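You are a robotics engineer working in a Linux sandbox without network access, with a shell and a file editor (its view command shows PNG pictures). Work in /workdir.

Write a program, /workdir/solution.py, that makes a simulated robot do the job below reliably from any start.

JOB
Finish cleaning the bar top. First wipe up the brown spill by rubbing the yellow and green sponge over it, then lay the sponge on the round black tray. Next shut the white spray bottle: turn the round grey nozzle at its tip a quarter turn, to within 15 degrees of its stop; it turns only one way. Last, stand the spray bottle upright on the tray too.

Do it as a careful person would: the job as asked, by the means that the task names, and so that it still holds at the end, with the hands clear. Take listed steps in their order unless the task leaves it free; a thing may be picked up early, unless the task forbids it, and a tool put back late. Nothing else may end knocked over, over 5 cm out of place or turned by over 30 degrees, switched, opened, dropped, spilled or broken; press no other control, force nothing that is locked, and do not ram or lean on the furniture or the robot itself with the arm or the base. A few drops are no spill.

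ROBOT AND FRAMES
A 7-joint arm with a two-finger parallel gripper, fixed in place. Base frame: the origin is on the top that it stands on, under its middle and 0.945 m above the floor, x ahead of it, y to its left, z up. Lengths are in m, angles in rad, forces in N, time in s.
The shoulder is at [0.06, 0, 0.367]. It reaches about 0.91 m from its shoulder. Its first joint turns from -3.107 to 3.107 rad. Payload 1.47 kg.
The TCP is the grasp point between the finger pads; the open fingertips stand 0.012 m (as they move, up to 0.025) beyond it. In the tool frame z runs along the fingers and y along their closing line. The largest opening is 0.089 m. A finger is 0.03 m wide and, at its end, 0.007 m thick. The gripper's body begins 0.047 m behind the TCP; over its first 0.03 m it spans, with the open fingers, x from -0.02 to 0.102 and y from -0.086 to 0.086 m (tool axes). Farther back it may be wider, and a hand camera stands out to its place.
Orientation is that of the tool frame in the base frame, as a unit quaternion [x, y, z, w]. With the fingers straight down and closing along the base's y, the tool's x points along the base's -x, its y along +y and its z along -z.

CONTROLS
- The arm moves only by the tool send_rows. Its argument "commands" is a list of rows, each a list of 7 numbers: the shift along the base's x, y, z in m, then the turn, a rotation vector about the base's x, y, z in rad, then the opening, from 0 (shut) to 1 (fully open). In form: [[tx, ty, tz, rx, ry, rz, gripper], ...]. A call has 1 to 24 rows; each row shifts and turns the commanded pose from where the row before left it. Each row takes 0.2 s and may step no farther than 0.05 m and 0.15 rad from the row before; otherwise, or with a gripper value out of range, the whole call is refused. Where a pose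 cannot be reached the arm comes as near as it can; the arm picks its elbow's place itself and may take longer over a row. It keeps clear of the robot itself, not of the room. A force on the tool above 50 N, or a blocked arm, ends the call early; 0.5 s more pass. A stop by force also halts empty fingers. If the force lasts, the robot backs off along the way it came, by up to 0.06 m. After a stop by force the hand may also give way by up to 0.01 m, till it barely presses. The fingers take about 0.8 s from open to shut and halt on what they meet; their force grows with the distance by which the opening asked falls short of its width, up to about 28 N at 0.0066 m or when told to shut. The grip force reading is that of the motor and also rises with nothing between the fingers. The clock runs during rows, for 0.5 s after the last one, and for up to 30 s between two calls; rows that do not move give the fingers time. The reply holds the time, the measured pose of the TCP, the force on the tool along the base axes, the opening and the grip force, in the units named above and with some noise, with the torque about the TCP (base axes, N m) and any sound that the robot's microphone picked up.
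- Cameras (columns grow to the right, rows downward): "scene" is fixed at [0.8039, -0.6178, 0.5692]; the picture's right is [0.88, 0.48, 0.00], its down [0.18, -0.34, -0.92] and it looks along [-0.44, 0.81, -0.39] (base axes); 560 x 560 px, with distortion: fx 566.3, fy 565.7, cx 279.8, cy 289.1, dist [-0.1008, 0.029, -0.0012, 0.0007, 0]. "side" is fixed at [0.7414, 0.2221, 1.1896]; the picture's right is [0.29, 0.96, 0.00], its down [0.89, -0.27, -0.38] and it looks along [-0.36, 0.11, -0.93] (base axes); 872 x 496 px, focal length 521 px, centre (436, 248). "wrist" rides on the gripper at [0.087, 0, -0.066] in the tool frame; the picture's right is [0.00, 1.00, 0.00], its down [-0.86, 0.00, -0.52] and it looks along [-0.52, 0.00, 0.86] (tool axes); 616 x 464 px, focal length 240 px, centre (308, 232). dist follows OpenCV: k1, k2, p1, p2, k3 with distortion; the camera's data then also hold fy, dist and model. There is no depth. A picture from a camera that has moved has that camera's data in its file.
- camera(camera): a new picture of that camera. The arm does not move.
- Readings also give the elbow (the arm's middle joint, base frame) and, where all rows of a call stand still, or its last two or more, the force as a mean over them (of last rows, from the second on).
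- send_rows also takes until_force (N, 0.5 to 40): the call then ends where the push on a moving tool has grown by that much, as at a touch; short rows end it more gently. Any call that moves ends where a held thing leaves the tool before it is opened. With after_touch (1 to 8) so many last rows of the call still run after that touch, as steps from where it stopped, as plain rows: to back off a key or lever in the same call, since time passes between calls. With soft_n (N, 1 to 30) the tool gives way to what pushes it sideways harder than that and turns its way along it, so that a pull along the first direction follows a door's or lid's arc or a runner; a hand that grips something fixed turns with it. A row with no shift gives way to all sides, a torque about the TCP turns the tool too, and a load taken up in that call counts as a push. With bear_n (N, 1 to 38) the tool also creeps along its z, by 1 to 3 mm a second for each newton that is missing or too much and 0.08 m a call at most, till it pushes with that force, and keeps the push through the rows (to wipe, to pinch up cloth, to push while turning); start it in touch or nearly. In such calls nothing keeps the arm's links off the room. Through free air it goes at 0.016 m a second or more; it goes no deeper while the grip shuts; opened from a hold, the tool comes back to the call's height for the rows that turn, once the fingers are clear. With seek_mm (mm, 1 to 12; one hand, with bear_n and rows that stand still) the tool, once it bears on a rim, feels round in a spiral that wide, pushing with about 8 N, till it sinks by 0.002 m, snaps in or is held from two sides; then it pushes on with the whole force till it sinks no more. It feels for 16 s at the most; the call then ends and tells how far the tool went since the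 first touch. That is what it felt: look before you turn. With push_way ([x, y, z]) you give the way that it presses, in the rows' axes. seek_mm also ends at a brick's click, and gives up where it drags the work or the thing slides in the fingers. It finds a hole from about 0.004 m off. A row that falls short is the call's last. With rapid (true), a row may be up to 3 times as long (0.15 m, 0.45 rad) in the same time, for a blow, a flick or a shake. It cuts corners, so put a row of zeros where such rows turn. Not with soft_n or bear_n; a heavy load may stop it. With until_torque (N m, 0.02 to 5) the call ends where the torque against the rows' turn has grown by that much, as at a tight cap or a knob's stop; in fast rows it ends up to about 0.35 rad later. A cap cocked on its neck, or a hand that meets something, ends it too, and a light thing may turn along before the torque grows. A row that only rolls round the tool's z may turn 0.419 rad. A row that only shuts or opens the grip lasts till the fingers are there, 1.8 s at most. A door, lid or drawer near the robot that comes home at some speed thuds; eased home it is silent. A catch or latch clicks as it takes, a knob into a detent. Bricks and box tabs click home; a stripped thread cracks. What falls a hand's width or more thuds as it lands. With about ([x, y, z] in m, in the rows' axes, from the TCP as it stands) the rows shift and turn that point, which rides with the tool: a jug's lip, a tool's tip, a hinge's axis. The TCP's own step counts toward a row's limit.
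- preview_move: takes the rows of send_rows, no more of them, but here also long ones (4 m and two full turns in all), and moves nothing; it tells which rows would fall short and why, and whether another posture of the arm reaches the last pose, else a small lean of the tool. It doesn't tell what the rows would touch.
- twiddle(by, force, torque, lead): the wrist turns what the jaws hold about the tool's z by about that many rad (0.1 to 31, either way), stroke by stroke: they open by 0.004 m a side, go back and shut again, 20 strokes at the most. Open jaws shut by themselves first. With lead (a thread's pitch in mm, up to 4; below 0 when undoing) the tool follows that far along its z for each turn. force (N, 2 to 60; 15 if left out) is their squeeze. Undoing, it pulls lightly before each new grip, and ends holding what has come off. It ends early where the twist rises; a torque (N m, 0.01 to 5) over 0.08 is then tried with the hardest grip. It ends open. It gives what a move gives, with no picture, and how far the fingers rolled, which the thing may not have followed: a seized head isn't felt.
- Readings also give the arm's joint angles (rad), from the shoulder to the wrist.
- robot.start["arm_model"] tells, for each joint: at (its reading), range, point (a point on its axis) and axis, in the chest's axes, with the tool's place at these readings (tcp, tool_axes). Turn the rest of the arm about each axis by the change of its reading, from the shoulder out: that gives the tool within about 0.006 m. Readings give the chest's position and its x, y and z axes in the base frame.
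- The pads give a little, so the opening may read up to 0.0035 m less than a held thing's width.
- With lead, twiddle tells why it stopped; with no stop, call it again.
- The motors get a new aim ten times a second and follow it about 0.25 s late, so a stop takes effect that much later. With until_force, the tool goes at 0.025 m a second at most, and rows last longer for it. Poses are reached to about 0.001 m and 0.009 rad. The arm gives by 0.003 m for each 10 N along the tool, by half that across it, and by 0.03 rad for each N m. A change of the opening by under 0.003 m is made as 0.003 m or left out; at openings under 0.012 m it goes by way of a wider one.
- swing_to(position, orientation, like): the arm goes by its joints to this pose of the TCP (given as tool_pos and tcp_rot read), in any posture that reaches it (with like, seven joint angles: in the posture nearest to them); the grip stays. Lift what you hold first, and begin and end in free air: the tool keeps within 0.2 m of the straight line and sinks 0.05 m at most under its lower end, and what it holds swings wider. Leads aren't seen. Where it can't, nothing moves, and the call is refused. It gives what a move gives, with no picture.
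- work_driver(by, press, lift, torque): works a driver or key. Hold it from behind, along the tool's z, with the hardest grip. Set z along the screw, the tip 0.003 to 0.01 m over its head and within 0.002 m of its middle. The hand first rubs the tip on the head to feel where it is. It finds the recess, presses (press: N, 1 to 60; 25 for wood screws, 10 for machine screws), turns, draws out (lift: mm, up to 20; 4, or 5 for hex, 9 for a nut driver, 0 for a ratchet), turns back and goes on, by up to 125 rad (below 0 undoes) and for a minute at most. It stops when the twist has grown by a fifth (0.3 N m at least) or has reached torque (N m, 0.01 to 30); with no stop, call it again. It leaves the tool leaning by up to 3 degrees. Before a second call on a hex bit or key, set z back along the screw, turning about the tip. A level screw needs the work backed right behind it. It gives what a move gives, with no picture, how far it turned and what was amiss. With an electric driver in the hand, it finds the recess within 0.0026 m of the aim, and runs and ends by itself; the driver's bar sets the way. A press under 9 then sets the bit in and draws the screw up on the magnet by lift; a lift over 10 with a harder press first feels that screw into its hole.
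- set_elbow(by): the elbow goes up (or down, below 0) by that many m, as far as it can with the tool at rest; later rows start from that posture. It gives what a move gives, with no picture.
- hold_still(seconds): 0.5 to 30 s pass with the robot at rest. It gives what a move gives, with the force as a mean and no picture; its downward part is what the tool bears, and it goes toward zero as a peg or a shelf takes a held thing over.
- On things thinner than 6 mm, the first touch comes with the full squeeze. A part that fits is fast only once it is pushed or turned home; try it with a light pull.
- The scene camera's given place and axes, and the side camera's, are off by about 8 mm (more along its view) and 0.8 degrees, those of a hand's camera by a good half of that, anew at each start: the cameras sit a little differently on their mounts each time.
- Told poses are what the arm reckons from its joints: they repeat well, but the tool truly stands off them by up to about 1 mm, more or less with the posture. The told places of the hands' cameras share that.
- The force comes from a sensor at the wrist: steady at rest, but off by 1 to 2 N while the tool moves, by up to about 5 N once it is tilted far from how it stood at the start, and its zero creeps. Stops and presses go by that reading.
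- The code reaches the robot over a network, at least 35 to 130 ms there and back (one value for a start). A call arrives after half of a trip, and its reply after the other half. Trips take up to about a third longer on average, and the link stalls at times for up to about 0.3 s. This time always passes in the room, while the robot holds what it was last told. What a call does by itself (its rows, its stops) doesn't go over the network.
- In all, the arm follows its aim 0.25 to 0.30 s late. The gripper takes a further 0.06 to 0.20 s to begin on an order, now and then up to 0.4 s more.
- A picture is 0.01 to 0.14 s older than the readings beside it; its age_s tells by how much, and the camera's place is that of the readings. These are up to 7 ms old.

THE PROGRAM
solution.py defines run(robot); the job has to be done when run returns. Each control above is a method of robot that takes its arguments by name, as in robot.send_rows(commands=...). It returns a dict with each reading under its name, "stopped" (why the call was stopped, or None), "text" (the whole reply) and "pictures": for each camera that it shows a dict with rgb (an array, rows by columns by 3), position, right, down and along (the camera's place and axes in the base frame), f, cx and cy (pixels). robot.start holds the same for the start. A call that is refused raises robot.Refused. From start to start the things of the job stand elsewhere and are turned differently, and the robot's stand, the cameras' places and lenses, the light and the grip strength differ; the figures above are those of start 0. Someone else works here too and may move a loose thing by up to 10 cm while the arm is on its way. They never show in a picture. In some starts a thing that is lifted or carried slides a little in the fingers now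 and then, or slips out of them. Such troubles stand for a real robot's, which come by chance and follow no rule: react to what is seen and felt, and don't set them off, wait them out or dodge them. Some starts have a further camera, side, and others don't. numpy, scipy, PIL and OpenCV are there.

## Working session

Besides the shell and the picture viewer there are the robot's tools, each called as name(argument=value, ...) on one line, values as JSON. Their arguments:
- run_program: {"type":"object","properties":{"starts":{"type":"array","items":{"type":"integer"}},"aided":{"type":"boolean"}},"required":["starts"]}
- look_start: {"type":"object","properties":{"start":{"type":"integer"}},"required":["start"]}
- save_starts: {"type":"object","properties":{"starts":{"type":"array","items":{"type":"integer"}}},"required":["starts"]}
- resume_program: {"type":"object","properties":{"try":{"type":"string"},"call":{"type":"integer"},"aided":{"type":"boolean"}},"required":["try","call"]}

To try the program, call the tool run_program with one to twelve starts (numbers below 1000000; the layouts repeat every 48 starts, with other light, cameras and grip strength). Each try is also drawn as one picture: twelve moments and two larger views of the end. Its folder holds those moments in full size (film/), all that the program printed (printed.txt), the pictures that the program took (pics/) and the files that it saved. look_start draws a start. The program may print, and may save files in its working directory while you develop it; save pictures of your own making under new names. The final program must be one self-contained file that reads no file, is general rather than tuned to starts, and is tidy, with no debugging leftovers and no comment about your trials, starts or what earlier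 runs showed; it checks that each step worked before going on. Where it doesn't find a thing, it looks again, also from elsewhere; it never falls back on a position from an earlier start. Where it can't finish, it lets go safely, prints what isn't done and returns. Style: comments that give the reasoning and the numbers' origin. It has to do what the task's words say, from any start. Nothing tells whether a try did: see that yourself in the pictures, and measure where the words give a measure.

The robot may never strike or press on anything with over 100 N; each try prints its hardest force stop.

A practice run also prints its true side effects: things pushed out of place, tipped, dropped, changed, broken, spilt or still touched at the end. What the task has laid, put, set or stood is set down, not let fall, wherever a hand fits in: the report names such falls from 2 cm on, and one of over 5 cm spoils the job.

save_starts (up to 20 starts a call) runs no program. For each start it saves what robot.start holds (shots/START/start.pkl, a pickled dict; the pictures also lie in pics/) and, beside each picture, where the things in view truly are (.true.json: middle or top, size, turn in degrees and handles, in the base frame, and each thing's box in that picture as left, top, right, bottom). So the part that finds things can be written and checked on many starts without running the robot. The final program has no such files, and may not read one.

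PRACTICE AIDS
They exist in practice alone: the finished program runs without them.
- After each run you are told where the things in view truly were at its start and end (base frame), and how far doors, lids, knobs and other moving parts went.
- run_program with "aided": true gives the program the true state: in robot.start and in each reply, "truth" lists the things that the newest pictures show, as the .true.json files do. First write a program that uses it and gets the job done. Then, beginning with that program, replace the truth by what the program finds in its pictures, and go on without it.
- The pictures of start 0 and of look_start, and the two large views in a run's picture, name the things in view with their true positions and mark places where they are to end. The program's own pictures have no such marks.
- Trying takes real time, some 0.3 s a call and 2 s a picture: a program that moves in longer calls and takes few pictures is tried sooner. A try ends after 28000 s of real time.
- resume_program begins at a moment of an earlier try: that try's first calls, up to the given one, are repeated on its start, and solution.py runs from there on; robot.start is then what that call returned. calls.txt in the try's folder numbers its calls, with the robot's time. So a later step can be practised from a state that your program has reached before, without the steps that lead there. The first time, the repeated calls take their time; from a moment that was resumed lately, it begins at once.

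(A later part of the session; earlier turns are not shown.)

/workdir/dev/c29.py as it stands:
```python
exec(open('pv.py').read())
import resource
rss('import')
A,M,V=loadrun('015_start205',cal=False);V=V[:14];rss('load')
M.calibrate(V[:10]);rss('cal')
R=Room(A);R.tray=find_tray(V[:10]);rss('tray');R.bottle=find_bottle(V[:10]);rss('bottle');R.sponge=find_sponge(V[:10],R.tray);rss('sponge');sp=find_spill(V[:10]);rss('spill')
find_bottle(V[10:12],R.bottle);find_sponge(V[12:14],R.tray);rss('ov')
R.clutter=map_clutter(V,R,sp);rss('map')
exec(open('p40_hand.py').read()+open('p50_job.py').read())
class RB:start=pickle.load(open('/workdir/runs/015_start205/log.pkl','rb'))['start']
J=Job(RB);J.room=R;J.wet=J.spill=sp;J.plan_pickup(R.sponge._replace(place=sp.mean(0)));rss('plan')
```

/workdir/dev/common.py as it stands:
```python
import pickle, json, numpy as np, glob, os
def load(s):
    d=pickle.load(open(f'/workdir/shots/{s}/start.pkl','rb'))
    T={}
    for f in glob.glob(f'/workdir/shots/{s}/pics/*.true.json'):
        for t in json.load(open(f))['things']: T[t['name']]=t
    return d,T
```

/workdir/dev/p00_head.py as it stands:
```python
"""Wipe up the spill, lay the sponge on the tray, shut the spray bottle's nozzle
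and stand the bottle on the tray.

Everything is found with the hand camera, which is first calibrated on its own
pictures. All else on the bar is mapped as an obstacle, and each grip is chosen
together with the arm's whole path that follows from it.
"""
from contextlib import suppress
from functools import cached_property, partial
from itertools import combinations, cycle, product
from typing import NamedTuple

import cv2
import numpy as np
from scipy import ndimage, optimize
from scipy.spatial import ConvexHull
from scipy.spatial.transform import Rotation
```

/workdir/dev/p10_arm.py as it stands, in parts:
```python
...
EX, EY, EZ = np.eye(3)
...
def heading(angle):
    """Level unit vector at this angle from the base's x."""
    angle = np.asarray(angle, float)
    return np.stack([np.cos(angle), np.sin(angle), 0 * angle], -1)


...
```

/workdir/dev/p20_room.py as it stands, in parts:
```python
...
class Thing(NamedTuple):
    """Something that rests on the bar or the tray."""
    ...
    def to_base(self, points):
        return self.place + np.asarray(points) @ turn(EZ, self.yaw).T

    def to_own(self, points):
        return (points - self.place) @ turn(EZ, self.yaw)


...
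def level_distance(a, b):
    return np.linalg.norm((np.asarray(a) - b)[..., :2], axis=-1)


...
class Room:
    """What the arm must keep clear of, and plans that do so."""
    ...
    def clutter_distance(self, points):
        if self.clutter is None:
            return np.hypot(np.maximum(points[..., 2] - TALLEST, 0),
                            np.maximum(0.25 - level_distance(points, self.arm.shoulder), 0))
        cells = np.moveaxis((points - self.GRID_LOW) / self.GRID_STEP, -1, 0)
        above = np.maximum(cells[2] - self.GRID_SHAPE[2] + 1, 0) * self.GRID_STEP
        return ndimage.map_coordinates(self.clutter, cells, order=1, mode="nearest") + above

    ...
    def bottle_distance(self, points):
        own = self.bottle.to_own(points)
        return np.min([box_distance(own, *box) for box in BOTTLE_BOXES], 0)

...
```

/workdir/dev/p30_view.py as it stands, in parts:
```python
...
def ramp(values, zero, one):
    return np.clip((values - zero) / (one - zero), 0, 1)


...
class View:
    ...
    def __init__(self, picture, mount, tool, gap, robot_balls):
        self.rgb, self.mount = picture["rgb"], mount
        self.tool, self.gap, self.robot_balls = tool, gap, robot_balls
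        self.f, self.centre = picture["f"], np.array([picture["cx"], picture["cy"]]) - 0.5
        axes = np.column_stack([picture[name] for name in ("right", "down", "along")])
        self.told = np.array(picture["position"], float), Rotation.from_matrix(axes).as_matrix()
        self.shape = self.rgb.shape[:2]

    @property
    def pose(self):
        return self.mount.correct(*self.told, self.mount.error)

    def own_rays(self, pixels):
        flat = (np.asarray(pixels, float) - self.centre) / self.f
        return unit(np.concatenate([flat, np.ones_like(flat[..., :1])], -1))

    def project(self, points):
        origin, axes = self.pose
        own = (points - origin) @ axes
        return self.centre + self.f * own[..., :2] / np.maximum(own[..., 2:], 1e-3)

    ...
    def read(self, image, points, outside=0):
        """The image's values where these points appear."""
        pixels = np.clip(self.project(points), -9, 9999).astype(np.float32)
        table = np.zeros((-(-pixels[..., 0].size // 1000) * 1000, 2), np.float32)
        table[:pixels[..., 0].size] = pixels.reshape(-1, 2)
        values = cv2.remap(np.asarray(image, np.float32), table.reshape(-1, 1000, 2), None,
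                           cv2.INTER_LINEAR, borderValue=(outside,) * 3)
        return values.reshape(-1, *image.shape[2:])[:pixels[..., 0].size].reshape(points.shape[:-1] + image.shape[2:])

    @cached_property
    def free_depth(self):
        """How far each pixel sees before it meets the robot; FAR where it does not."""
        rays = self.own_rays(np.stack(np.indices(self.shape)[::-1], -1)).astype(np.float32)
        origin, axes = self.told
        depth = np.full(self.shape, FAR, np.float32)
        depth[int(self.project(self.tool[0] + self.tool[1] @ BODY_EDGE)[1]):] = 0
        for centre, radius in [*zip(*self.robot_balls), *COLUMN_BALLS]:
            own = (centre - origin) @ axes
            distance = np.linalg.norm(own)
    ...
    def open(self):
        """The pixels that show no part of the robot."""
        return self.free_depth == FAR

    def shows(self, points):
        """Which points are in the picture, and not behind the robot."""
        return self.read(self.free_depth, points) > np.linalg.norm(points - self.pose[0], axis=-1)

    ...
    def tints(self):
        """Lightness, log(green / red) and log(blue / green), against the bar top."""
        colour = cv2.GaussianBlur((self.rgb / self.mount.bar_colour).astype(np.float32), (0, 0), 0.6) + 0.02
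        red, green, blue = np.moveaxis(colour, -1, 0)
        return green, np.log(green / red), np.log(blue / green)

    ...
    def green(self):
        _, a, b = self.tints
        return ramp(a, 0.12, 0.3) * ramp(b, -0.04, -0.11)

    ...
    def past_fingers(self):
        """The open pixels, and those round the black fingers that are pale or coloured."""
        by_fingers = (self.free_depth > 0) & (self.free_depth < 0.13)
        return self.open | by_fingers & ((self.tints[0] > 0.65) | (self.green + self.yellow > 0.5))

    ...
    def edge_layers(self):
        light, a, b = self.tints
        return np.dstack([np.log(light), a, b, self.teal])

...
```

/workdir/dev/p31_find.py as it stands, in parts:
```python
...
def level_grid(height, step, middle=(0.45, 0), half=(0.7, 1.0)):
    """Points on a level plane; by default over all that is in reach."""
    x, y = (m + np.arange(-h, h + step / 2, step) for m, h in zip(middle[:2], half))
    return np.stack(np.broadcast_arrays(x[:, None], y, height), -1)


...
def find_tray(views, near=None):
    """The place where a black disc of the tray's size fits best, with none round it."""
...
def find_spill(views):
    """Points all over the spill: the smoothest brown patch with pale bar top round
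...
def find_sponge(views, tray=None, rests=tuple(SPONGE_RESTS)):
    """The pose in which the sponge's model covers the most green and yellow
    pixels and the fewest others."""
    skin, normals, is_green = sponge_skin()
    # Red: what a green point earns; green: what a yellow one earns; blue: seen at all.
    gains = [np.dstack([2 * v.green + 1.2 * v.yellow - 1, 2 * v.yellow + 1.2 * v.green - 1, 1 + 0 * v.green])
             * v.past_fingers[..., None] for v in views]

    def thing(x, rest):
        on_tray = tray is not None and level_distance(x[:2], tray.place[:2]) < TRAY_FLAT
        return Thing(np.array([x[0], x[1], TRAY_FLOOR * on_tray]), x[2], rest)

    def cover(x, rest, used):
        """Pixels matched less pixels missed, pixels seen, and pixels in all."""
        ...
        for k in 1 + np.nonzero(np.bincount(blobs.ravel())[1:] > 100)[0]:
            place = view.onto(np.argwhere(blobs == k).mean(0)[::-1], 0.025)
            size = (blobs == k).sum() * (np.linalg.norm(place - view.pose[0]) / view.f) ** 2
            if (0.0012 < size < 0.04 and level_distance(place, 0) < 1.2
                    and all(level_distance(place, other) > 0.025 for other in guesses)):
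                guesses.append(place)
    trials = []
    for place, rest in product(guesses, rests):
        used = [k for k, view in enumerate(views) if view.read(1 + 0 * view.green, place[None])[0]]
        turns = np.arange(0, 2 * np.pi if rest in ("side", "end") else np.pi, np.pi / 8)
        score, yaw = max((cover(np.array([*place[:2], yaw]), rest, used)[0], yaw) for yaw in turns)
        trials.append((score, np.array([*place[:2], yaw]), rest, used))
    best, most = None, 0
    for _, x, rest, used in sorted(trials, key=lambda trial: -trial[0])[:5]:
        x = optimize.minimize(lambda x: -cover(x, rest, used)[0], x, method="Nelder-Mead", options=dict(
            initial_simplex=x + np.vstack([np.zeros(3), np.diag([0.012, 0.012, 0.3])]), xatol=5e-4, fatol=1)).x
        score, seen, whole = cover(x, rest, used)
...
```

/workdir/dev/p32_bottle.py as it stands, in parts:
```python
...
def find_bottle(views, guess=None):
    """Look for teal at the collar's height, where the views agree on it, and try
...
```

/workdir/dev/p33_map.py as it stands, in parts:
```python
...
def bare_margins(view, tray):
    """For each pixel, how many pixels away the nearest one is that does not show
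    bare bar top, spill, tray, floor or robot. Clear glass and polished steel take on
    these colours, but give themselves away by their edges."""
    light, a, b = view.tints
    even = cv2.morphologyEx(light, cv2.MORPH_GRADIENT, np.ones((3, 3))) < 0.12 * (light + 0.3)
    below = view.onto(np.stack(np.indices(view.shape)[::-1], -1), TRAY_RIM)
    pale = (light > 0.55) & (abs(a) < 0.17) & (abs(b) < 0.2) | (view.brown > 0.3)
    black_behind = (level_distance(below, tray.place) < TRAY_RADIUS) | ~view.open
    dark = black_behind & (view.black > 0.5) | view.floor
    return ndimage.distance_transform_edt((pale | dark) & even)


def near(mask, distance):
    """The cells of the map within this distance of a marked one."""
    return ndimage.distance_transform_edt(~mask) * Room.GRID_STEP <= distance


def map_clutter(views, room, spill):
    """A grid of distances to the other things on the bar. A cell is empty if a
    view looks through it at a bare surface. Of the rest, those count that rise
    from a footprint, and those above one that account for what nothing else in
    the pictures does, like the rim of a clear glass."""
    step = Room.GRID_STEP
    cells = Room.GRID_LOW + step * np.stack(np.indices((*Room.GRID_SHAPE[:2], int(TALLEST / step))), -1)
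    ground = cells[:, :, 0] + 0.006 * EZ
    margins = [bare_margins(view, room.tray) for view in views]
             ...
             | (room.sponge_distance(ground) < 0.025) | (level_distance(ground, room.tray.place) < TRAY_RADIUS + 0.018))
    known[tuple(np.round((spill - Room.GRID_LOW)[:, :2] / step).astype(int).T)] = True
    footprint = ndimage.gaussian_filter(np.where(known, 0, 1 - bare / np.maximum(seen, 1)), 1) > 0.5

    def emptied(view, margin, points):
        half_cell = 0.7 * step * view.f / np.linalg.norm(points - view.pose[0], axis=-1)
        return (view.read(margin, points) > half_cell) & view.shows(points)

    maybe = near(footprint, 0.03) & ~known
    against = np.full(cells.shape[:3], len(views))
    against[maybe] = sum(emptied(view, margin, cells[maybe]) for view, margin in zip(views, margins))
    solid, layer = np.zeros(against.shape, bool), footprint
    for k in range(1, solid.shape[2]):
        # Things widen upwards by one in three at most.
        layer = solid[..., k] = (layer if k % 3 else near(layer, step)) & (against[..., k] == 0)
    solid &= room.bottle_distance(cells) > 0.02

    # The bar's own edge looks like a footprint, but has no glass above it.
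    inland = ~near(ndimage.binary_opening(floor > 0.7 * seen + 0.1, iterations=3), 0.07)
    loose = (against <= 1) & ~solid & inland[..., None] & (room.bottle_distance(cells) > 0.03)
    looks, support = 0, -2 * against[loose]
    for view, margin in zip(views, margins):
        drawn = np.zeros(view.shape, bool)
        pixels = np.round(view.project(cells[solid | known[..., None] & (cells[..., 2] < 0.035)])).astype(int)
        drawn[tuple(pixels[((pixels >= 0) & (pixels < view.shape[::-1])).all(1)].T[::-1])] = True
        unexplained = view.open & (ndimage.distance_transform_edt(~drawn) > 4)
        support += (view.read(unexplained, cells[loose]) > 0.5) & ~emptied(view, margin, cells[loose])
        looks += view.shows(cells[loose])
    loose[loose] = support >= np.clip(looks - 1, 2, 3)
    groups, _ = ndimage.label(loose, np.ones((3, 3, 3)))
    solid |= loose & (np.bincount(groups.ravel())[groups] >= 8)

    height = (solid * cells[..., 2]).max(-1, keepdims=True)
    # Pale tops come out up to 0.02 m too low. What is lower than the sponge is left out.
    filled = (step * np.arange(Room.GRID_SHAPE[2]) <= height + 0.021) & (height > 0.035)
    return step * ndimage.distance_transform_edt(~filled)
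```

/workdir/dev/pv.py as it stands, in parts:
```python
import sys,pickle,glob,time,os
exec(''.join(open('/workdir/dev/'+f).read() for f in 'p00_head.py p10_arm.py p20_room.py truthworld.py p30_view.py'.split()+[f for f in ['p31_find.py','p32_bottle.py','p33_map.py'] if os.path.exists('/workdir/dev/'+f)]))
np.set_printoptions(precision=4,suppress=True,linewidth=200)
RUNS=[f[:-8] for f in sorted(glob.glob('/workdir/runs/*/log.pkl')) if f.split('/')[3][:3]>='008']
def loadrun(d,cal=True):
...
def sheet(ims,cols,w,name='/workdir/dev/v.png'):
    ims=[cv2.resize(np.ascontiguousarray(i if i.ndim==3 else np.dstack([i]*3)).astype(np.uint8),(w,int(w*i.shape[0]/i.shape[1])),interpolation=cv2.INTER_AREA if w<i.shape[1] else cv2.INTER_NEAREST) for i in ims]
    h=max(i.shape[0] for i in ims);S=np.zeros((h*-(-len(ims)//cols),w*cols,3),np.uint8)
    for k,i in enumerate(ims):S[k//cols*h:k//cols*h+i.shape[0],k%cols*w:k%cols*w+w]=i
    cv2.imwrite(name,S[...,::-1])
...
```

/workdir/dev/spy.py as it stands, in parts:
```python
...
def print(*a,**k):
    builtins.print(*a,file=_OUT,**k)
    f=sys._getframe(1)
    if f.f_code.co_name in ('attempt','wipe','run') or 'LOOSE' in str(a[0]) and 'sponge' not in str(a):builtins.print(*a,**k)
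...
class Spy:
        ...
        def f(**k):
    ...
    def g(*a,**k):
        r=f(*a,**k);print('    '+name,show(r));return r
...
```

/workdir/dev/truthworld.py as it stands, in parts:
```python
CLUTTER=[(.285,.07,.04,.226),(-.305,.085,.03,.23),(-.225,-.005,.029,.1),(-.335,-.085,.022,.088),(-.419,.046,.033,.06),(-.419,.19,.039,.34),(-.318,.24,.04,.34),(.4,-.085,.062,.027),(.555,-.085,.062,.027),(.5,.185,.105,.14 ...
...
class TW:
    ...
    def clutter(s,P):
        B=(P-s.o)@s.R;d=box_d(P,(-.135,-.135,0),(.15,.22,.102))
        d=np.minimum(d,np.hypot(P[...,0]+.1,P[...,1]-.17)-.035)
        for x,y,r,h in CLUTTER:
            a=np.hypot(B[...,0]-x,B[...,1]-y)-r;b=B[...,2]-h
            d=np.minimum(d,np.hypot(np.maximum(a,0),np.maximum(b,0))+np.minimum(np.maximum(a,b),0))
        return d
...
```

View /workdir/runs/016_start211/film.png

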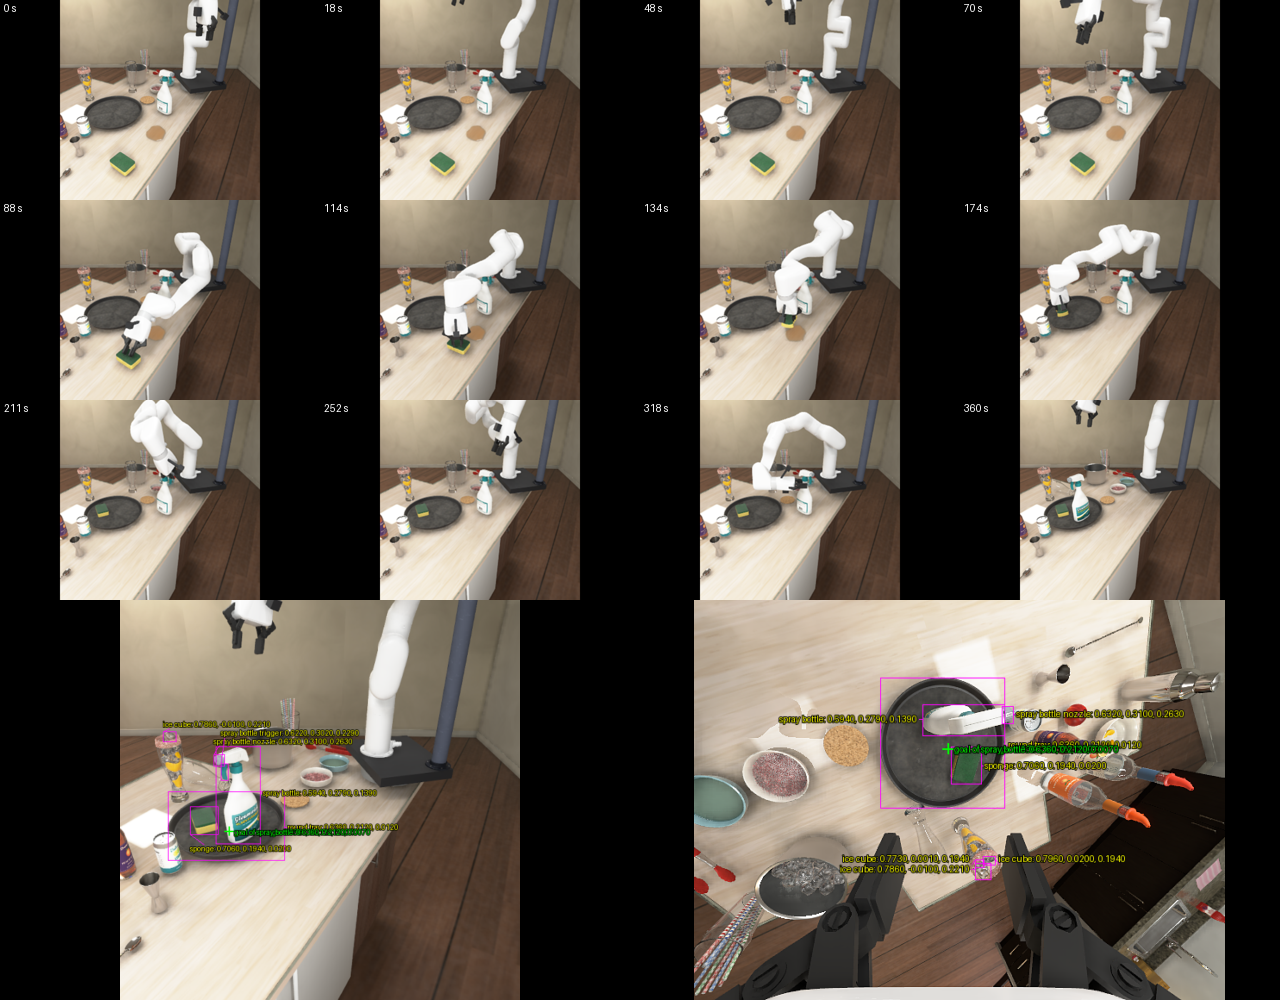

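```bash
cd /workdir/dev && cat truthworld.py; grep -n "swing_to was refused" -B4 ../runs/016_start211/spy.txt | cut -c1-220; cat > c30.py <<'E'
exec(open('pv.py').read())
A,M,V=loadrun('016_start211')
print([(k,v.e['n'],v.who[19:32]) for k,v in enumerate(V) if 'overview' in v.who])
R=Room(A);R.tray=find_tray(V[:10]);R.bottle=find_bottle(V[:10]);R.sponge=find_sponge(V[:10],R.tray);sp=find_spill(V[:10])
def hm(c):
    h=(c==0).sum(2);im=cv2.applyColorMap((h*6).clip(0,255).astype(np.uint8),cv2.COLORMAP_JET)[...,::-1].copy();im[h==0]=255
    im=cv2.resize(im[30:,40:190],None,fx=4,fy=4,interpolation=0)
    cv2.circle(im,(int(((-.039+1.05)*100-40+.5)*4),int(((.484+.3)*100-30+.5)*4)),16,(0,0,0),1);return im
c1=map_clutter(V[:14],R,sp)
k=[k for k,v in enumerate(V) if 'overview<map_room' in v.who][4:]
R.sponge=find_sponge([V[j] for j in k[2:]],R.tray)
c2=map_clutter(V[:10]+[V[j] for j in k],R,sp)
sheet([hm(c1),hm(c2)],2,600)
E
OMP_NUM_THREADS=1 python c30.py
```

```text
CLUTTER=[(.285,.07,.04,.226),(-.305,.085,.03,.23),(-.225,-.005,.029,.1),(-.335,-.085,.022,.088),(-.419,.046,.033,.06),(-.419,.19,.039,.34),(-.318,.24,.04,.34),(.4,-.085,.062,.027),(.555,-.085,.062,.027),(.5,.185,.105,.14),(.66,.2,.04,.25),(.04,.27,.04,.25),(-.66,.05,.04,.25),(-.57,.17,.08,.05)]
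def box_d(P,lo,hi):
    d=np.maximum(np.array(lo)-P,P-np.array(hi));return np.linalg.norm(np.maximum(d,0),axis=-1)+np.minimum(d.max(-1),0)
BOX=[((-.052,-.029,0),(.052,.029,.115)),((-.036,-.024,0),(.036,.024,.15)),((-.02,-.018,0),(.02,.018,.228)),((-.061,-.012,.238),(.042,.012,.271)),((-.05,-.006,.198),(.042,.006,.24))]
class TW:
    def __init__(s,T):
        tr=T['round tray'];s.R=turn(EZ,np.radians(tr['yaw']));s.o=np.array(tr['centre'])*[1,1,0]
        b=T['spray bottle'];s.by=np.radians(b['yaw']);s.b=np.array(b['centre'])*[1,1,0]+.002*heading(s.by)
        sp=T['sponge'];c=np.array(sp['corners']);e1=c[1]-c[0];e2=c[2]-c[1];e=e1 if np.linalg.norm(e1[:2])>np.linalg.norm(e2[:2]) else e2
        s.sy=np.arctan2(e[1],e[0]);s.s=np.array(sp['centre'])*[1,1,0];s.spill=s.o+s.R@[-.02,-.315,0]
    def clutter(s,P):
        B=(P-s.o)@s.R;d=box_d(P,(-.135,-.135,0),(.15,.22,.102))
        d=np.minimum(d,np.hypot(P[...,0]+.1,P[...,1]-.17)-.035)
        for x,y,r,h in CLUTTER:
            a=np.hypot(B[...,0]-x,B[...,1]-y)-r;b=B[...,2]-h
            d=np.minimum(d,np.hypot(np.maximum(a,0),np.maximum(b,0))+np.minimum(np.maximum(a,b),0))
        return d
    def bottle(s,P):
        B=(P-s.b)@turn(EZ,s.by);return np.min([box_d(B,*b) for b in BOX],0)
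215-170 stand_bottle<attempt swing_to t 254.3 [0.4383, 0.0307, 0.4018] F [-0.4, 0.5, 0.0] M [-0.08, -0.04, 0.02] gap 0.0576 0.0 dq 0.03  
216-171 stand_bottle<attempt swing_to t 256.5 [0.3638, -0.2355, 0.4872] F [-0.2, 0.4, -0.1] M [-0.07, -0.04, 0.05] gap 0.0576 0.1 dq 0.12  
217-172 stand_bottle<attempt swing_to t 258.2 [0.2798, 0.046, 0.337] F [-0.4, 0.6, -0.1] M [-0.06, -0.03, 0.1] gap 0.0576 0.1 dq 0.01  
218-173 stand_bottle<attempt swing_to t 260.6 [0.1512, 0.1744, 0.1945] F [0.0, 0.8, -0.2] M [-0.02, 0.01, 0.1] gap 0.0576 0.0 dq 0.05  
219:stand_bottle: swing_to was refused: it found no way there; nothing moved
[(10, 38, 'map_room'), (11, 44, 'map_room'), (12, 48, 'map_room'), (13, 51, 'map_room'), (31, 157, 'see_tray'), (32, 161, 'see_tray'), (35, 177, 'map_room'), (36, 180, 'map_room'), (37, 183, 'map_room'), (38, 187, 'map_room'), (39, 190, 'see_tray'), (40, 193, 'see_tray'), (44, 242, 'see_tray'), (45, 246, 'see_tray')]
```

View /workdir/dev/v.png

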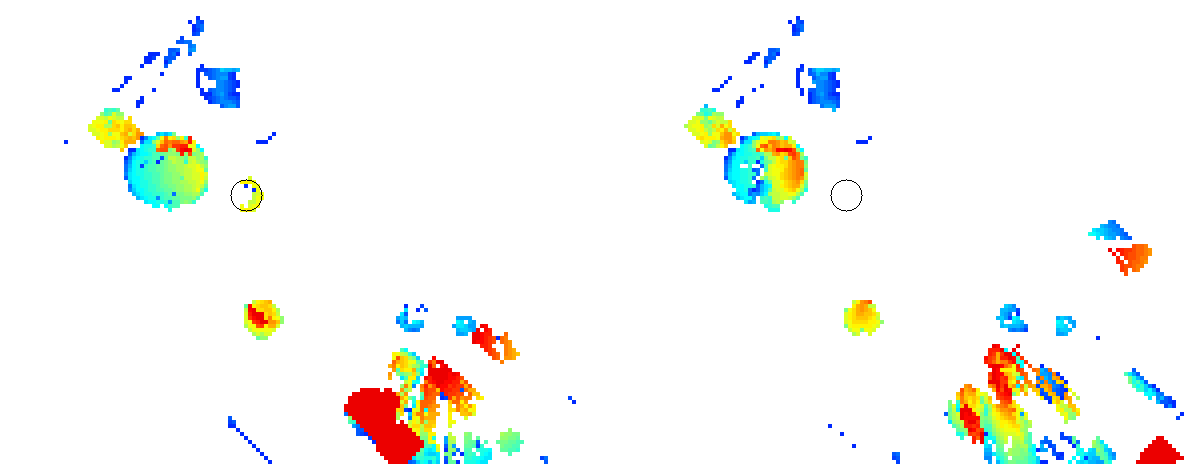

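```bash
cd /workdir/dev && cat > c31.py <<'E'
exec(open('pv.py').read())
ims=[]
for d in sys.argv[1:]:
    A,M,V=loadrun(d);t=find_tray(V[:10]);yaw=np.radians(-135 if t.place[1]>0 else -45);g=Thing(t.place,yaw).to_base([.285,.07,0])
    row=[]
    for v in V[:14]:
        P=g+np.array([[0,0,0],[0,0,.226]])
        if not v.shows(P).all():continue
        u=v.project(P);c=u.mean(0);r=max(40,np.linalg.norm(u[0]-u[1])*.5+28)
        row.append(cv2.getRectSubPix(v.rgb,(int(2*r),int(2*r)),tuple(c)))
    print(d,len(row));ims+=(row+[np.zeros((9,9,3))]*8)[:8]
sheet(ims,8,160)
E
OMP_NUM_THREADS=1 python c31.py 016_start211 015_start200 015_start201 014_start148 009_start55
```

```text
016_start211 9
015_start200 10
015_start201 5
014_start148 3
009_start55 2
```

View /workdir/dev/v.png

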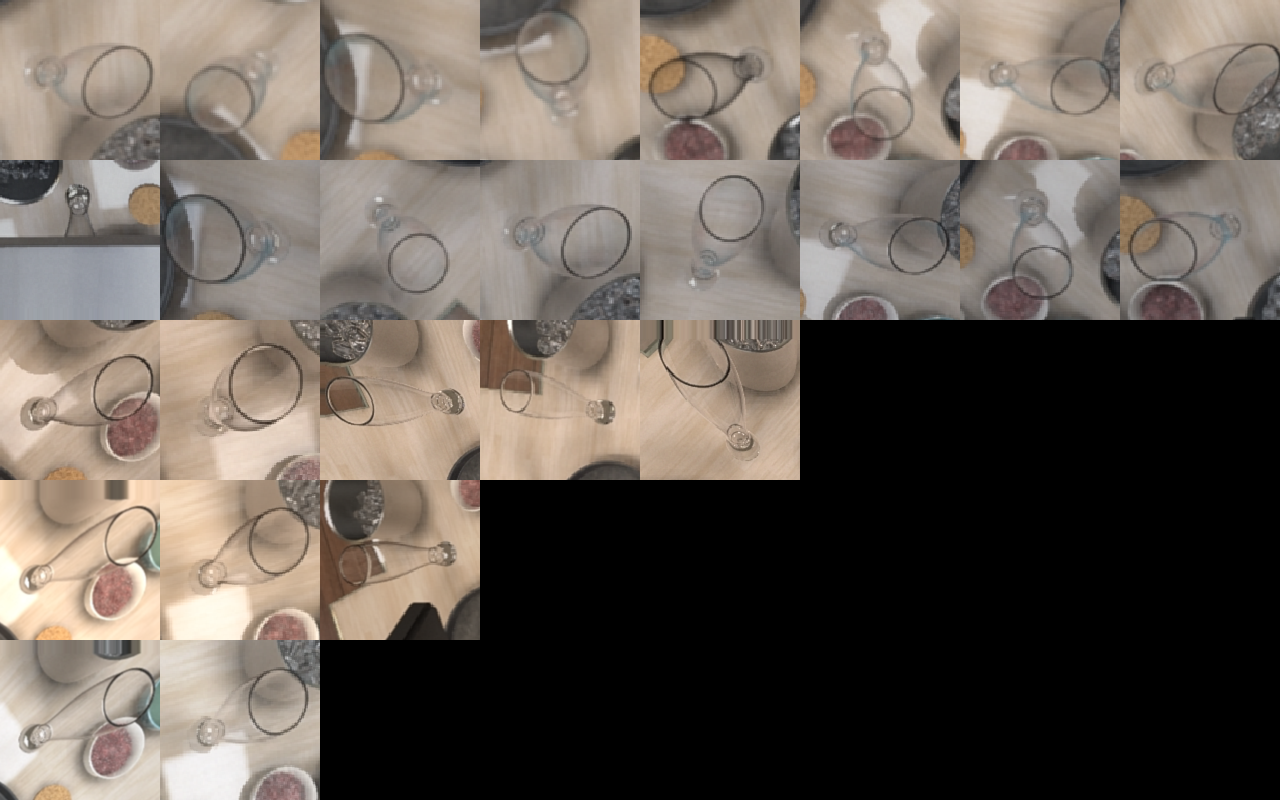

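```bash
cd /workdir/dev && cat > rim.py <<'E'
def find_rims(views,dbg=False):
    step = 0.003
    grid = level_grid(0, step)
    lines = []
    for view in views:
        dark = cv2.morphologyEx(view.edge_layers[..., 0], cv2.MORPH_BLACKHAT, np.ones((5, 5)))
        line = cv2.dilate(ramp(dark, 0.03, 0.12), np.ones((2, 2)))
        lines.append(np.dstack([line * view.open, view.open]).astype(np.float32))
    radius = level_distance(level_grid(0, step, (0, 0), (0.06, 0.06)), 0)
    radii = np.arange(0.028, 0.051, step)
    heights = np.arange(0.08, 0.3, 0.006)
    best = np.zeros(grid.shape[:2]); tops = best.copy(); rad = best.copy()
    for z in heights:
        corners = grid[[0, 0, -1, -1], [0, -1, 0, -1]] + z * EZ
        total = 0
        for view, line in zip(views, lines):
            origin, axes = view.pose
            own = np.array([step * EY, step * EX, grid[0, 0] + z * EZ - origin]) @ axes
            lens = np.array([[view.f, 0, view.centre[0]], [0, view.f, view.centre[1]], [0, 0, 1]])
            total = total + cv2.warpPerspective(line, lens @ own.T, grid.shape[1::-1], flags=cv2.INTER_LINEAR | cv2.WARP_INVERSE_MAP)
        share = total[..., 0] / (total[..., 1] + PRIOR)
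        for r in radii:
            on, off = ramp(abs(radius - r), step, 0), ramp(abs(abs(radius - r) - 0.008), step, 0)
            score = cv2.filter2D(share, -1, on / on.sum() - off / off.sum())
            better = score > best
            best[better], tops[better], rad[better] = score[better], z, r
    peaks = (best == ndimage.maximum_filter(best, 9)) & (best > 0.15)
    return sorted([(best[i, j], grid[i, j] + tops[i, j] * EZ, rad[i, j]) for i, j in np.argwhere(peaks)], key=lambda p: -p[0])
PRIOR=1.0
E
cat > c32.py <<'E'
exec(open('pv.py').read());exec(open('rim.py').read())
for d in RUNS[int(sys.argv[1])::2]:
    try:A,M,V=loadrun(d)
    except Exception as e:continue
    if len(V)<14 or 'sweep' not in V[0].who:continue
    V=V[:14] if 'map_room' in V[10].who else V[:10]
    t=find_tray(V[:10]);yaw=np.radians(-135 if t.place[1]>0 else -45);T=Thing(t.place,yaw);g=T.to_base([.285,.07,.226])
    t0=time.time();P=find_rims(V);t0=time.time()-t0
    true=[p for p in P if np.linalg.norm(p[1]-g)<.02];other=[p for p in P if np.linalg.norm(p[1]-g)>=.02]
    print(d[-12:],len(V),sum(v.shows(g[None])[0] for v in V),'%.1fs'%t0,'TRUE',['%.2f z%.3f r%.3f'%(p[0],p[1][2],p[2]) for p in true[:1]],'OTHER',' '.join('%.2f(%.2f,%.2f,%.2f)'%(p[0],*T.to_own(p[1])) for p in other[:4]),flush=True)
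E
(OMP_NUM_THREADS=1 timeout 560 python c32.py 0 > /tmp/o0.txt &); OMP_NUM_THREADS=1 timeout 560 python c32.py 1 > /tmp/o1.txt; sleep 10; cat /tmp/o0.txt /tmp/o1.txt
```

```text
s/008_start0 10 7 7.0s TRUE ['0.51 z0.224 r0.034'] OTHER 0.39(0.04,0.25,0.22) 0.37(-0.22,-0.01,0.10) 0.22(-0.35,0.16,0.24) 0.22(0.65,0.20,0.15)
s/008_start2 10 7 6.8s TRUE ['0.55 z0.224 r0.034'] OTHER 0.35(0.03,0.25,0.22) 0.33(-0.22,-0.01,0.10) 0.28(0.65,0.20,0.15) 0.20(-0.38,-0.74,0.10)
/009_start52 10 2 6.3s TRUE ['0.45 z0.224 r0.034'] OTHER 0.33(-0.23,-0.00,0.09) 0.29(-0.42,0.19,0.16) 0.27(0.04,0.26,0.22) 0.26(0.42,-0.06,0.17)
/009_start54 10 7 6.2s TRUE ['0.54 z0.224 r0.034'] OTHER 0.32(-0.23,-0.00,0.09) 0.31(0.03,0.25,0.22) 0.25(0.65,0.20,0.15) 0.22(0.51,-0.03,0.27)
/009_start56 10 7 6.3s TRUE ['0.52 z0.224 r0.037'] OTHER 0.39(-0.23,-0.00,0.09) 0.37(0.04,0.25,0.22) 0.28(0.51,-0.03,0.27) 0.24(0.66,0.20,0.15)
/009_start61 10 7 6.7s TRUE ['0.55 z0.224 r0.034'] OTHER 0.38(-0.23,-0.00,0.09) 0.37(0.04,0.25,0.22) 0.28(0.65,0.20,0.15) 0.23(-0.68,0.05,0.15)
/009_start67 10 7 6.7s TRUE ['0.55 z0.224 r0.034'] OTHER 0.42(-0.23,-0.00,0.09) 0.36(0.04,0.26,0.22) 0.28(0.66,0.20,0.15) 0.27(-0.31,0.09,0.12)
/009_start83 10 2 6.8s TRUE [] OTHER 0.51(-0.15,-0.25,0.22) 0.41(0.16,0.16,0.09) 0.28(0.16,-0.21,0.22) 0.25(-0.40,-0.35,0.28)
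010_start100 14 3 8.0s TRUE ['0.40 z0.224 r0.034'] OTHER 0.40(-0.22,-0.00,0.09) 0.29(0.04,0.26,0.22) 0.27(-0.42,0.19,0.16) 0.23(0.63,0.10,0.12)
014_start110 14 9 7.7s TRUE ['0.42 z0.224 r0.034'] OTHER 0.39(-0.23,-0.01,0.09) 0.27(0.04,0.25,0.22) 0.25(0.51,-0.03,0.27) 0.24(0.65,0.20,0.15)
014_start148 14 3 7.7s TRUE ['0.43 z0.224 r0.034'] OTHER 0.39(-0.22,-0.00,0.09) 0.27(0.15,0.58,0.21) 0.27(-0.42,0.19,0.16) 0.25(0.24,0.06,0.30)
015_start201 14 5 8.1s TRUE ['0.55 z0.224 r0.034'] OTHER 0.34(-0.23,-0.00,0.09) 0.29(0.04,0.26,0.23) 0.20(-0.32,0.24,0.18) 0.20(-0.66,0.05,0.15)
015_start203 14 9 7.7s TRUE ['0.48 z0.224 r0.037'] OTHER 0.37(-0.23,-0.00,0.09) 0.26(0.66,0.20,0.15) 0.26(0.04,0.26,0.22) 0.20(-0.73,0.05,0.10)
015_start208 14 8 7.7s TRUE ['0.46 z0.224 r0.037'] OTHER 0.42(-0.23,-0.00,0.09) 0.27(0.04,0.26,0.22) 0.23(0.43,-0.22,0.20) 0.22(0.66,0.20,0.15)
016_start211 14 9 6.5s TRUE ['0.51 z0.224 r0.037'] OTHER 0.42(-0.23,-0.00,0.09) 0.27(0.03,0.26,0.22) 0.23(0.65,0.20,0.15) 0.21(-0.68,0.05,0.15)
s/008_start1 10 7 6.9s TRUE ['0.52 z0.224 r0.034'] OTHER 0.41(-0.23,-0.01,0.09) 0.37(0.03,0.26,0.22) 0.29(0.51,-0.02,0.28) 0.24(0.66,0.20,0.15)
s/008_start3 10 3 6.8s TRUE [] OTHER 0.41(-0.15,-0.25,0.23) 0.38(0.16,0.16,0.09) 0.30(0.35,0.17,0.27) 0.28(0.15,-0.21,0.22)
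/009_start53 10 7 6.3s TRUE [] OTHER 0.46(-0.25,0.15,0.23) 0.36(0.16,-0.15,0.09) 0.29(-0.21,-0.15,0.22) 0.28(0.16,-0.43,0.17)
/009_start55 10 2 6.3s TRUE ['0.49 z0.224 r0.034'] OTHER 0.38(-0.22,-0.00,0.09) 0.30(0.30,-0.03,0.30) 0.30(0.46,-0.06,0.12) 0.29(0.42,-0.06,0.16)
/009_start57 10 3 6.4s TRUE ['0.52 z0.224 r0.034'] OTHER 0.30(0.04,0.25,0.22) 0.29(-0.22,-0.01,0.09) 0.27(-0.42,0.19,0.15) 0.27(0.35,-0.03,0.30)
/009_start64 10 7 6.5s TRUE ['0.55 z0.224 r0.034'] OTHER 0.39(0.04,0.26,0.22) 0.38(-0.22,-0.01,0.09) 0.27(0.66,0.20,0.15) 0.23(0.52,-0.02,0.28)
/009_start70 10 7 6.8s TRUE ['0.61 z0.224 r0.034'] OTHER 0.36(-0.23,-0.01,0.09) 0.35(0.03,0.25,0.22) 0.28(0.65,0.20,0.15) 0.24(0.51,-0.02,0.27)
/009_start86 10 7 6.8s TRUE ['0.52 z0.224 r0.037'] OTHER 0.38(0.03,0.26,0.22) 0.38(-0.23,-0.00,0.10) 0.25(0.51,-0.02,0.30) 0.23(-0.46,0.21,0.11)
010_start105 14 7 7.9s TRUE ['0.47 z0.224 r0.034'] OTHER 0.43(-0.22,-0.01,0.09) 0.31(0.04,0.26,0.22) 0.28(-0.42,0.19,0.16) 0.25(-0.66,0.05,0.15)
014_start113 14 8 7.8s TRUE ['0.49 z0.224 r0.034'] OTHER 0.36(-0.22,-0.00,0.09) 0.32(0.04,0.25,0.22) 0.25(-0.44,0.20,0.13) 0.24(-0.36,0.16,0.24)
015_start200 14 9 7.7s TRUE ['0.57 z0.224 r0.034'] OTHER 0.42(-0.23,-0.01,0.09) 0.27(0.04,0.25,0.22) 0.23(-0.47,-0.65,0.21) 0.21(0.66,0.20,0.15)
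015_start202 14 9 7.7s TRUE ['0.61 z0.224 r0.034'] OTHER 0.41(-0.23,-0.01,0.09) 0.25(0.04,0.26,0.22) 0.24(-0.36,0.48,0.18) 0.23(-0.56,0.27,0.13)
015_start205 14 8 7.6s TRUE ['0.52 z0.224 r0.034'] OTHER 0.40(-0.23,-0.00,0.09) 0.28(0.04,0.26,0.22) 0.26(0.41,-0.22,0.24) 0.23(0.43,-0.20,0.21)
015_start212 14 9 7.5s TRUE ['0.53 z0.224 r0.034'] OTHER 0.44(-0.23,-0.01,0.09) 0.27(0.03,0.25,0.22) 0.26(0.66,0.20,0.15) 0.20(-0.68,0.05,0.15)
```

```bash
cd /workdir/dev && python - <<'E'
s=open('p33_map.py').read()
old='''def map_clutter(views, room, spill):'''
new='''def find_rims(views):
    """Middles and radii of the rims of glasses. Of a clear glass little else shows, but
    its rim is a thin dark line that all views put on the same level circle."""
    step = 0.003
    grid = level_grid(0, step)
    radius = level_distance(level_grid(0, step, (0, 0), (0.06, 0.06)), 0)
    lines = []
    for view in views:
        dark = cv2.morphologyEx(view.edge_layers[..., 0], cv2.MORPH_BLACKHAT, np.ones((5, 5)))
        lines.append(np.dstack([cv2.dilate(ramp(dark, 0.03, 0.12), np.ones((2, 2))) * view.open, view.open]))
    best, size = np.zeros(grid.shape[:2]), np.zeros((*grid.shape[:2], 2))
    for height in np.arange(0.08, 0.3, 0.006):
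        total = sum(view.level_picture(line, grid, height) for view, line in zip(views, lines))
        share = total[..., 0] / (total[..., 1] + 1)      # one view alone proves little
        for r in np.arange(0.028, 0.051, step):
            on, beside = ramp(abs(radius - r), step, 0), ramp(abs(abs(radius - r) - 0.008), step, 0)
            score = cv2.filter2D(share, -1, on / on.sum() - beside / beside.sum())
            size[score > best] = height, r
            best = np.maximum(best, score)
    # A rim scores 0.4 to 0.6, lines that meet by chance up to 0.3.
    peaks = (best == ndimage.maximum_filter(best, 9)) & (best > 0.32)
    return [(place + height * EZ, r) for place, (height, r) in zip(grid[peaks], size[peaks])]


def map_clutter(views, room, spill):'''
s=s.replace(old,new)
s=s.replace("    solid &= room.bottle_distance(cells) > 0.02\n","    solid[solid] = room.bottle_distance(cells[solid]) > 0.02\n")
s=s.replace("""    loose = (against <= 1) & ~solid & inland[..., None] & (room.bottle_distance(cells) > 0.03)
""","""    loose = (against <= 1) & ~solid & inland[..., None]
    loose[loose] = room.bottle_distance(cells[loose]) > 0.03
""")
s=s.replace("""    # Pale tops come out""","""    for middle, radius in find_rims(views):
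        if room.bottle_distance(middle) > 0.02:
            within = level_distance(ground, middle) < radius + 0.005      # the bowl may bulge
            height[within] = np.maximum(height[within], middle[2])
    # Pale tops come out""")
s=s.replace("    return step * ndimage.distance_transform_edt(~filled)","    return step * ndimage.distance_transform_edt(~filled).astype(np.float32)")
s=s.replace("    return ndimage.distance_transform_edt((pale | dark) & even)","    return ndimage.distance_transform_edt((pale | dark) & even).astype(np.float32)")
open('p33_map.py','w').write(s)
s=open('p30_view.py').read()
old='''    @cached_property
    def free_depth(self):'''
new='''    def level_picture(self, image, grid, height):
        """The same for a whole level grid, raised to this height; but much faster."""
        origin, axes = self.pose
        first = grid[0, 0]
        own = np.array([grid[0, 1] - first, grid[1, 0] - first, first + height * EZ - origin]) @ axes
        lens = np.array([[self.f, 0, self.centre[0]], [0, self.f, self.centre[1]], [0, 0, 1]])
        return cv2.warpPerspective(image, lens @ own.T, grid.shape[1::-1],
                                   flags=cv2.INTER_LINEAR | cv2.WARP_INVERSE_MAP)

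'''+old
s=s.replace(old,new)
for n in 'green yellow brown black floor'.split():
    s=s.replace("    @cached_property\n    def %s(self)"%n,"    @property\n    def %s(self)"%n)
s=s.replace("return green, np.log(green / red)","return green.copy(), np.log(green / red)")
open('p30_view.py','w').write(s)
s=open('p31_find.py').read()
s=s.replace("if view.read(1 + 0 * view.green, place[None])[0]]","if view.read(np.ones(view.shape), place[None])[0]]")
s=s.replace("2 * v.yellow + 1.2 * v.green - 1, 1 + 0 * v.green])","2 * v.yellow + 1.2 * v.green - 1, v.open | True])")
s=s.replace("""    gains = [np.dstack([2 * v.green + 1.2 * v.yellow - 1, 2 * v.yellow + 1.2 * v.green - 1, v.open | True])
             * v.past_fingers[..., None] for v in views]""","""    gains = [(np.dstack([v.green, v.yellow]) @ np.float32([[2, 1.2, 0], [1.2, 2, 0]]) + np.float32([-1, -1, 1]))
             * v.past_fingers[..., None] for v in views]""")
open('p31_find.py','w').write(s)
E
cat > c33.py <<'E'
exec(open('pv.py').read())
from common import load
for d in RUNS[int(sys.argv[1])::2]:
    try:A,M,V=loadrun(d)
    except Exception as e:continue
    if len(V)<14 or 'map_room' not in V[10].who:continue
    W=TW(load(int(d.split('start')[1])%48)[1]);V=V[:14]
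    R=Room(A);R.tray=find_tray(V[:10]);R.bottle=find_bottle(V[:10]);R.sponge=find_sponge(V[:10],R.tray);sp=find_spill(V[:10])
    t=time.time();R.clutter=map_clutter(V,R,sp);t=time.time()-t;np.save(d+'/clutter.npy',R.clutter);o=[]
    for x,y,r,h in CLUTTER:
        P=np.array([W.o+W.R@([x,y,z]+r*heading(a)) for a in np.arange(12)*np.pi/6 for z in (h,h*.6)])
        o.append('%3.0f'%(1000*R.clutter_distance(P).max()))
    print(d[-12:],'%.0fs'%t,' '.join(o),flush=True)
E
(OMP_NUM_THREADS=1 timeout 560 python c33.py 0 > /tmp/o0.txt &); OMP_NUM_THREADS=1 timeout 560 python c33.py 1 > /tmp/o1.txt; sleep 25; echo "                glass bell can jig app sp1 sp2 d1 d2 bucket straw sugar shaker bowl"; cat /tmp/o0.txt /tmp/o1.txt;  OMP_NUM_THREADS=1 python c29.py | tr '\n' ';'
```

```text
                glass bell can jig app sp1 sp2 d1 d2 bucket straw sugar shaker bowl
010_start100 10s   5  19   5   2   7  26  36  33  19  48  26  16  54  84
014_start110 10s   4  19   5   2   2  12   8  31  59  45  32  17  54  31
014_start148 9s   3  24   3 123  13  26  27  24  26  48  55  16  55  95
015_start201 10s   6  14   3  10   6  28  28  30  27  40   0  18  61  81
015_start203 9s   5  12   5  11   1  13   8  23  39  44  48  17  51  17
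015_start208 9s   4  10   3   6   0  15  15  47  46  52  32  20  78  12
016_start211 8s   5  18   5   7   3  36   9  74  46  44  21  17  90  11
010_start105 10s   6  11   2   6   3  22  28  30  27  29  15  17  39  76
014_start113 10s   5  13   5   3   2   6   4  32  39  49  37  16  94  37
015_start200 9s   5  18   5   7   7   2  10  30  46  45  31  25  59  40
015_start202 9s   4  25   3   2   7  53  67  47  32  45  25  22  41  41
015_start205 9s   4  10   5  13   6  12   8  28  46  45  28  20  74  38
015_start212 9s   5  10   5   7   2   2   1  37  46  44  58  16 122  14
import peak 95 MB now 95;load peak 145 MB now 120;cal peak 202 MB now 184;tray peak 212 MB now 212;bottle peak 245 MB now 246;sponge peak 280 MB now 248;spill peak 283 MB now 244;ov peak 308 MB now 286;map peak 473 MB now 441;plan peak 473 MB now 441;
```

```bash
cd /workdir/dev && cat > c34.py <<'E'
exec(open('pv.py').read())
from common import load
ims=[]
for d in sys.argv[2:]:
    A,M,V=loadrun(d);W=TW(load(int(d.split('start')[1])%48)[1]);x,y,r,h=CLUTTER[int(sys.argv[1])];g=W.o+W.R@[x,y,0];t=Thing(W.o)
    row=[];row2=[]
    for v in V[:14]:
        P=g+np.array([[0,0,0],[0,0,h]])
        if not v.shows(P).all():continue
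        u=v.project(P);c=u.mean(0);rr=max(28,np.linalg.norm(u[0]-u[1])*.5+r*900)
        row.append(cv2.getRectSubPix(v.rgb,(int(2*rr),int(2*rr)),tuple(c)))
        row2.append(cv2.getRectSubPix((bare_margins(v,t)*60).clip(0,255).astype(np.uint8),(int(2*rr),int(2*rr)),tuple(c)))
    print(d,len(row));ims+=(row+[np.zeros((9,9,3))]*9)[:9]+(row2+[np.zeros((9,9,3))]*9)[:9]
sheet(ims,9,140)
E
OMP_NUM_THREADS=1 python c34.py 3 014_start148 015_start201
```

```text
014_start148 12
015_start201 11
```

View /workdir/dev/v.png

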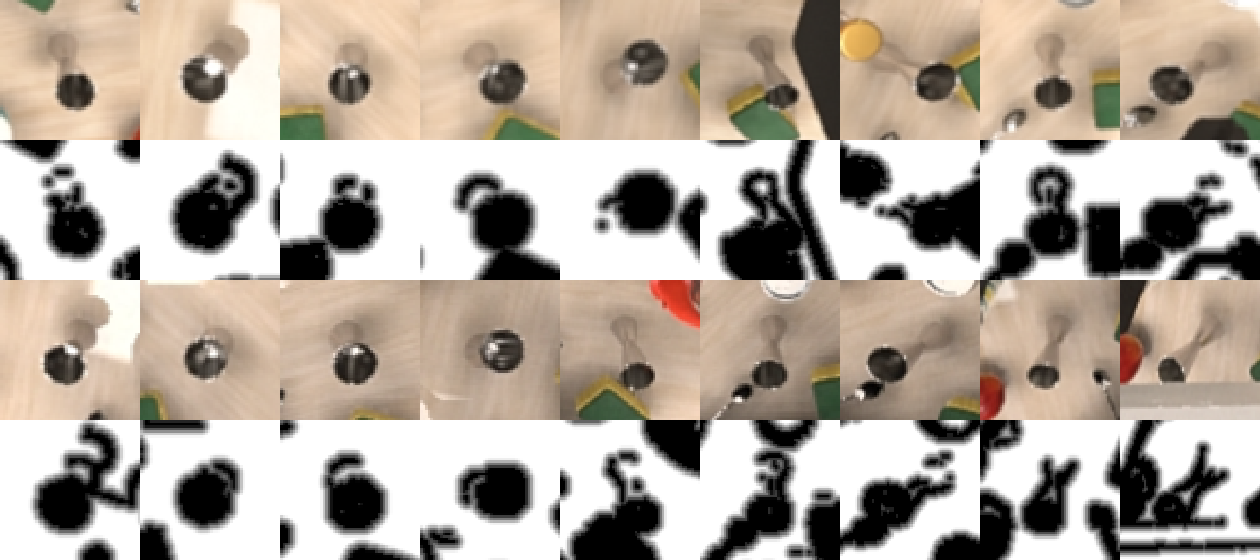

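```bash
cd /workdir/dev && cp p33_map.py /tmp/p33_old.py && python - <<'E'
s=open('p33_map.py').read()
old=s[s.index("    maybe = near(footprint"):s.index("    solid[solid] =")]
new='''    against = np.repeat(2 * known[..., None], cells.shape[2], -1)
    for view, margin in zip(views, margins):
        left = against <= 1
        against[left] += emptied(view, margin, cells[left])
    solid, layer, footed = np.zeros(against.shape, bool), footprint, near(footprint, 0.03)
    for k in range(1, solid.shape[2]):
        # Things widen upwards by one in three at most.
        layer = solid[..., k] = (layer if k % 3 else near(layer, step)) & footed & (against[..., k] == 0)
'''
s=s.replace(old,new)
old="""    loose[loose] = support >= np.clip(looks - 1, 2, 3)
"""
new="""    loose[loose] = support >= np.where(footed[np.nonzero(loose)[:2]], np.clip(looks - 1, 2, 3), 4)
"""
s=s.replace(old,new)
open('p33_map.py','w').write(s)
s=open('c33.py').read()
s=s.replace("np.save(d+'/clutter.npy',R.clutter)","np.save(d+'/clutter2.npy',R.clutter)")
open('c33.py','w').write(s)
E
cat > c35.py <<'E'
exec(open('pv.py').read())
from common import load
ims=[]
for d in [r for r in RUNS if os.path.exists(r+'/clutter2.npy')][eval(sys.argv[1])]:
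    W=TW(load(int(d.split('start')[1])%48)[1])
    h1,h=[(np.load(d+f)==0).sum(2) for f in ('/clutter.npy','/clutter2.npy')]
    im=cv2.applyColorMap((h*6).clip(0,255).astype(np.uint8),cv2.COLORMAP_JET)[...,::-1].copy();im[h==0]=255;im[h>h1+2]=(255,0,255)
    im=cv2.resize(im[25:145,25:185],None,fx=2,fy=2,interpolation=0);px=lambda p:(int(((p[1]+1.05)*100-25+.5)*2),int(((p[0]+.3)*100-25+.5)*2))
    for x,y,r,hh in CLUTTER:cv2.circle(im,px(W.o+W.R@[x,y,0]),int(r*200),(0,0,0),1)
    cv2.circle(im,px(W.o),35,(128,128,128),1);cv2.circle(im,px(W.s),8,(0,160,0),2);cv2.circle(im,px(W.b),8,(0,160,160),2);cv2.putText(im,d[-3:],(0,12),0,.5,(0,0,0));ims.append(im)
sheet(ims,4,320)
E
(OMP_NUM_THREADS=1 timeout 560 python c33.py 0 > /tmp/o0.txt &); OMP_NUM_THREADS=1 timeout 560 python c33.py 1 > /tmp/o1.txt; sleep 25; cat /tmp/o0.txt /tmp/o1.txt; python c35.py 'slice(0,12)'
```

```text
010_start100 11s   5  19   5   2   7  26  36  33  19  48  26  16  24  84
014_start110 11s   4  19   5   2   2  12   8  31  59  45  32  17  54  30
014_start148 12s   3  24   3   3  13  26  27  24  26  48  55  16  28  81
015_start201 11s   6  14   3  10   6  28  28  30  27  34   0  18  28  70
015_start203 11s   5  12   5  11   1  13   8  23  39  44  48  17  51  17
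015_start208 10s   4  10   3   2   0  15  15  47  46  52  32  20  78  12
016_start211 10s   5  18   5   7   3  36   9  74  46  44  21  17  90  11
010_start105 11s   6  11   2   6   3  22  28  30  27  29  15  17  23  76
014_start113 11s   5  13   5   3   2   6   4  32  39  49  37  16  94  37
015_start200 11s   5  18   5   7   7   2  10  30  46  45  31  25  59  32
015_start202 11s   4  25   3   2   7  53  67  47  32  45  25  22  41  40
015_start205 11s   4  10   5  13   6  12   8  28  46  45  28  20  74  38
015_start212 11s   5  10   5   7   2   2   1  37  46  44  58  16 122  14
```

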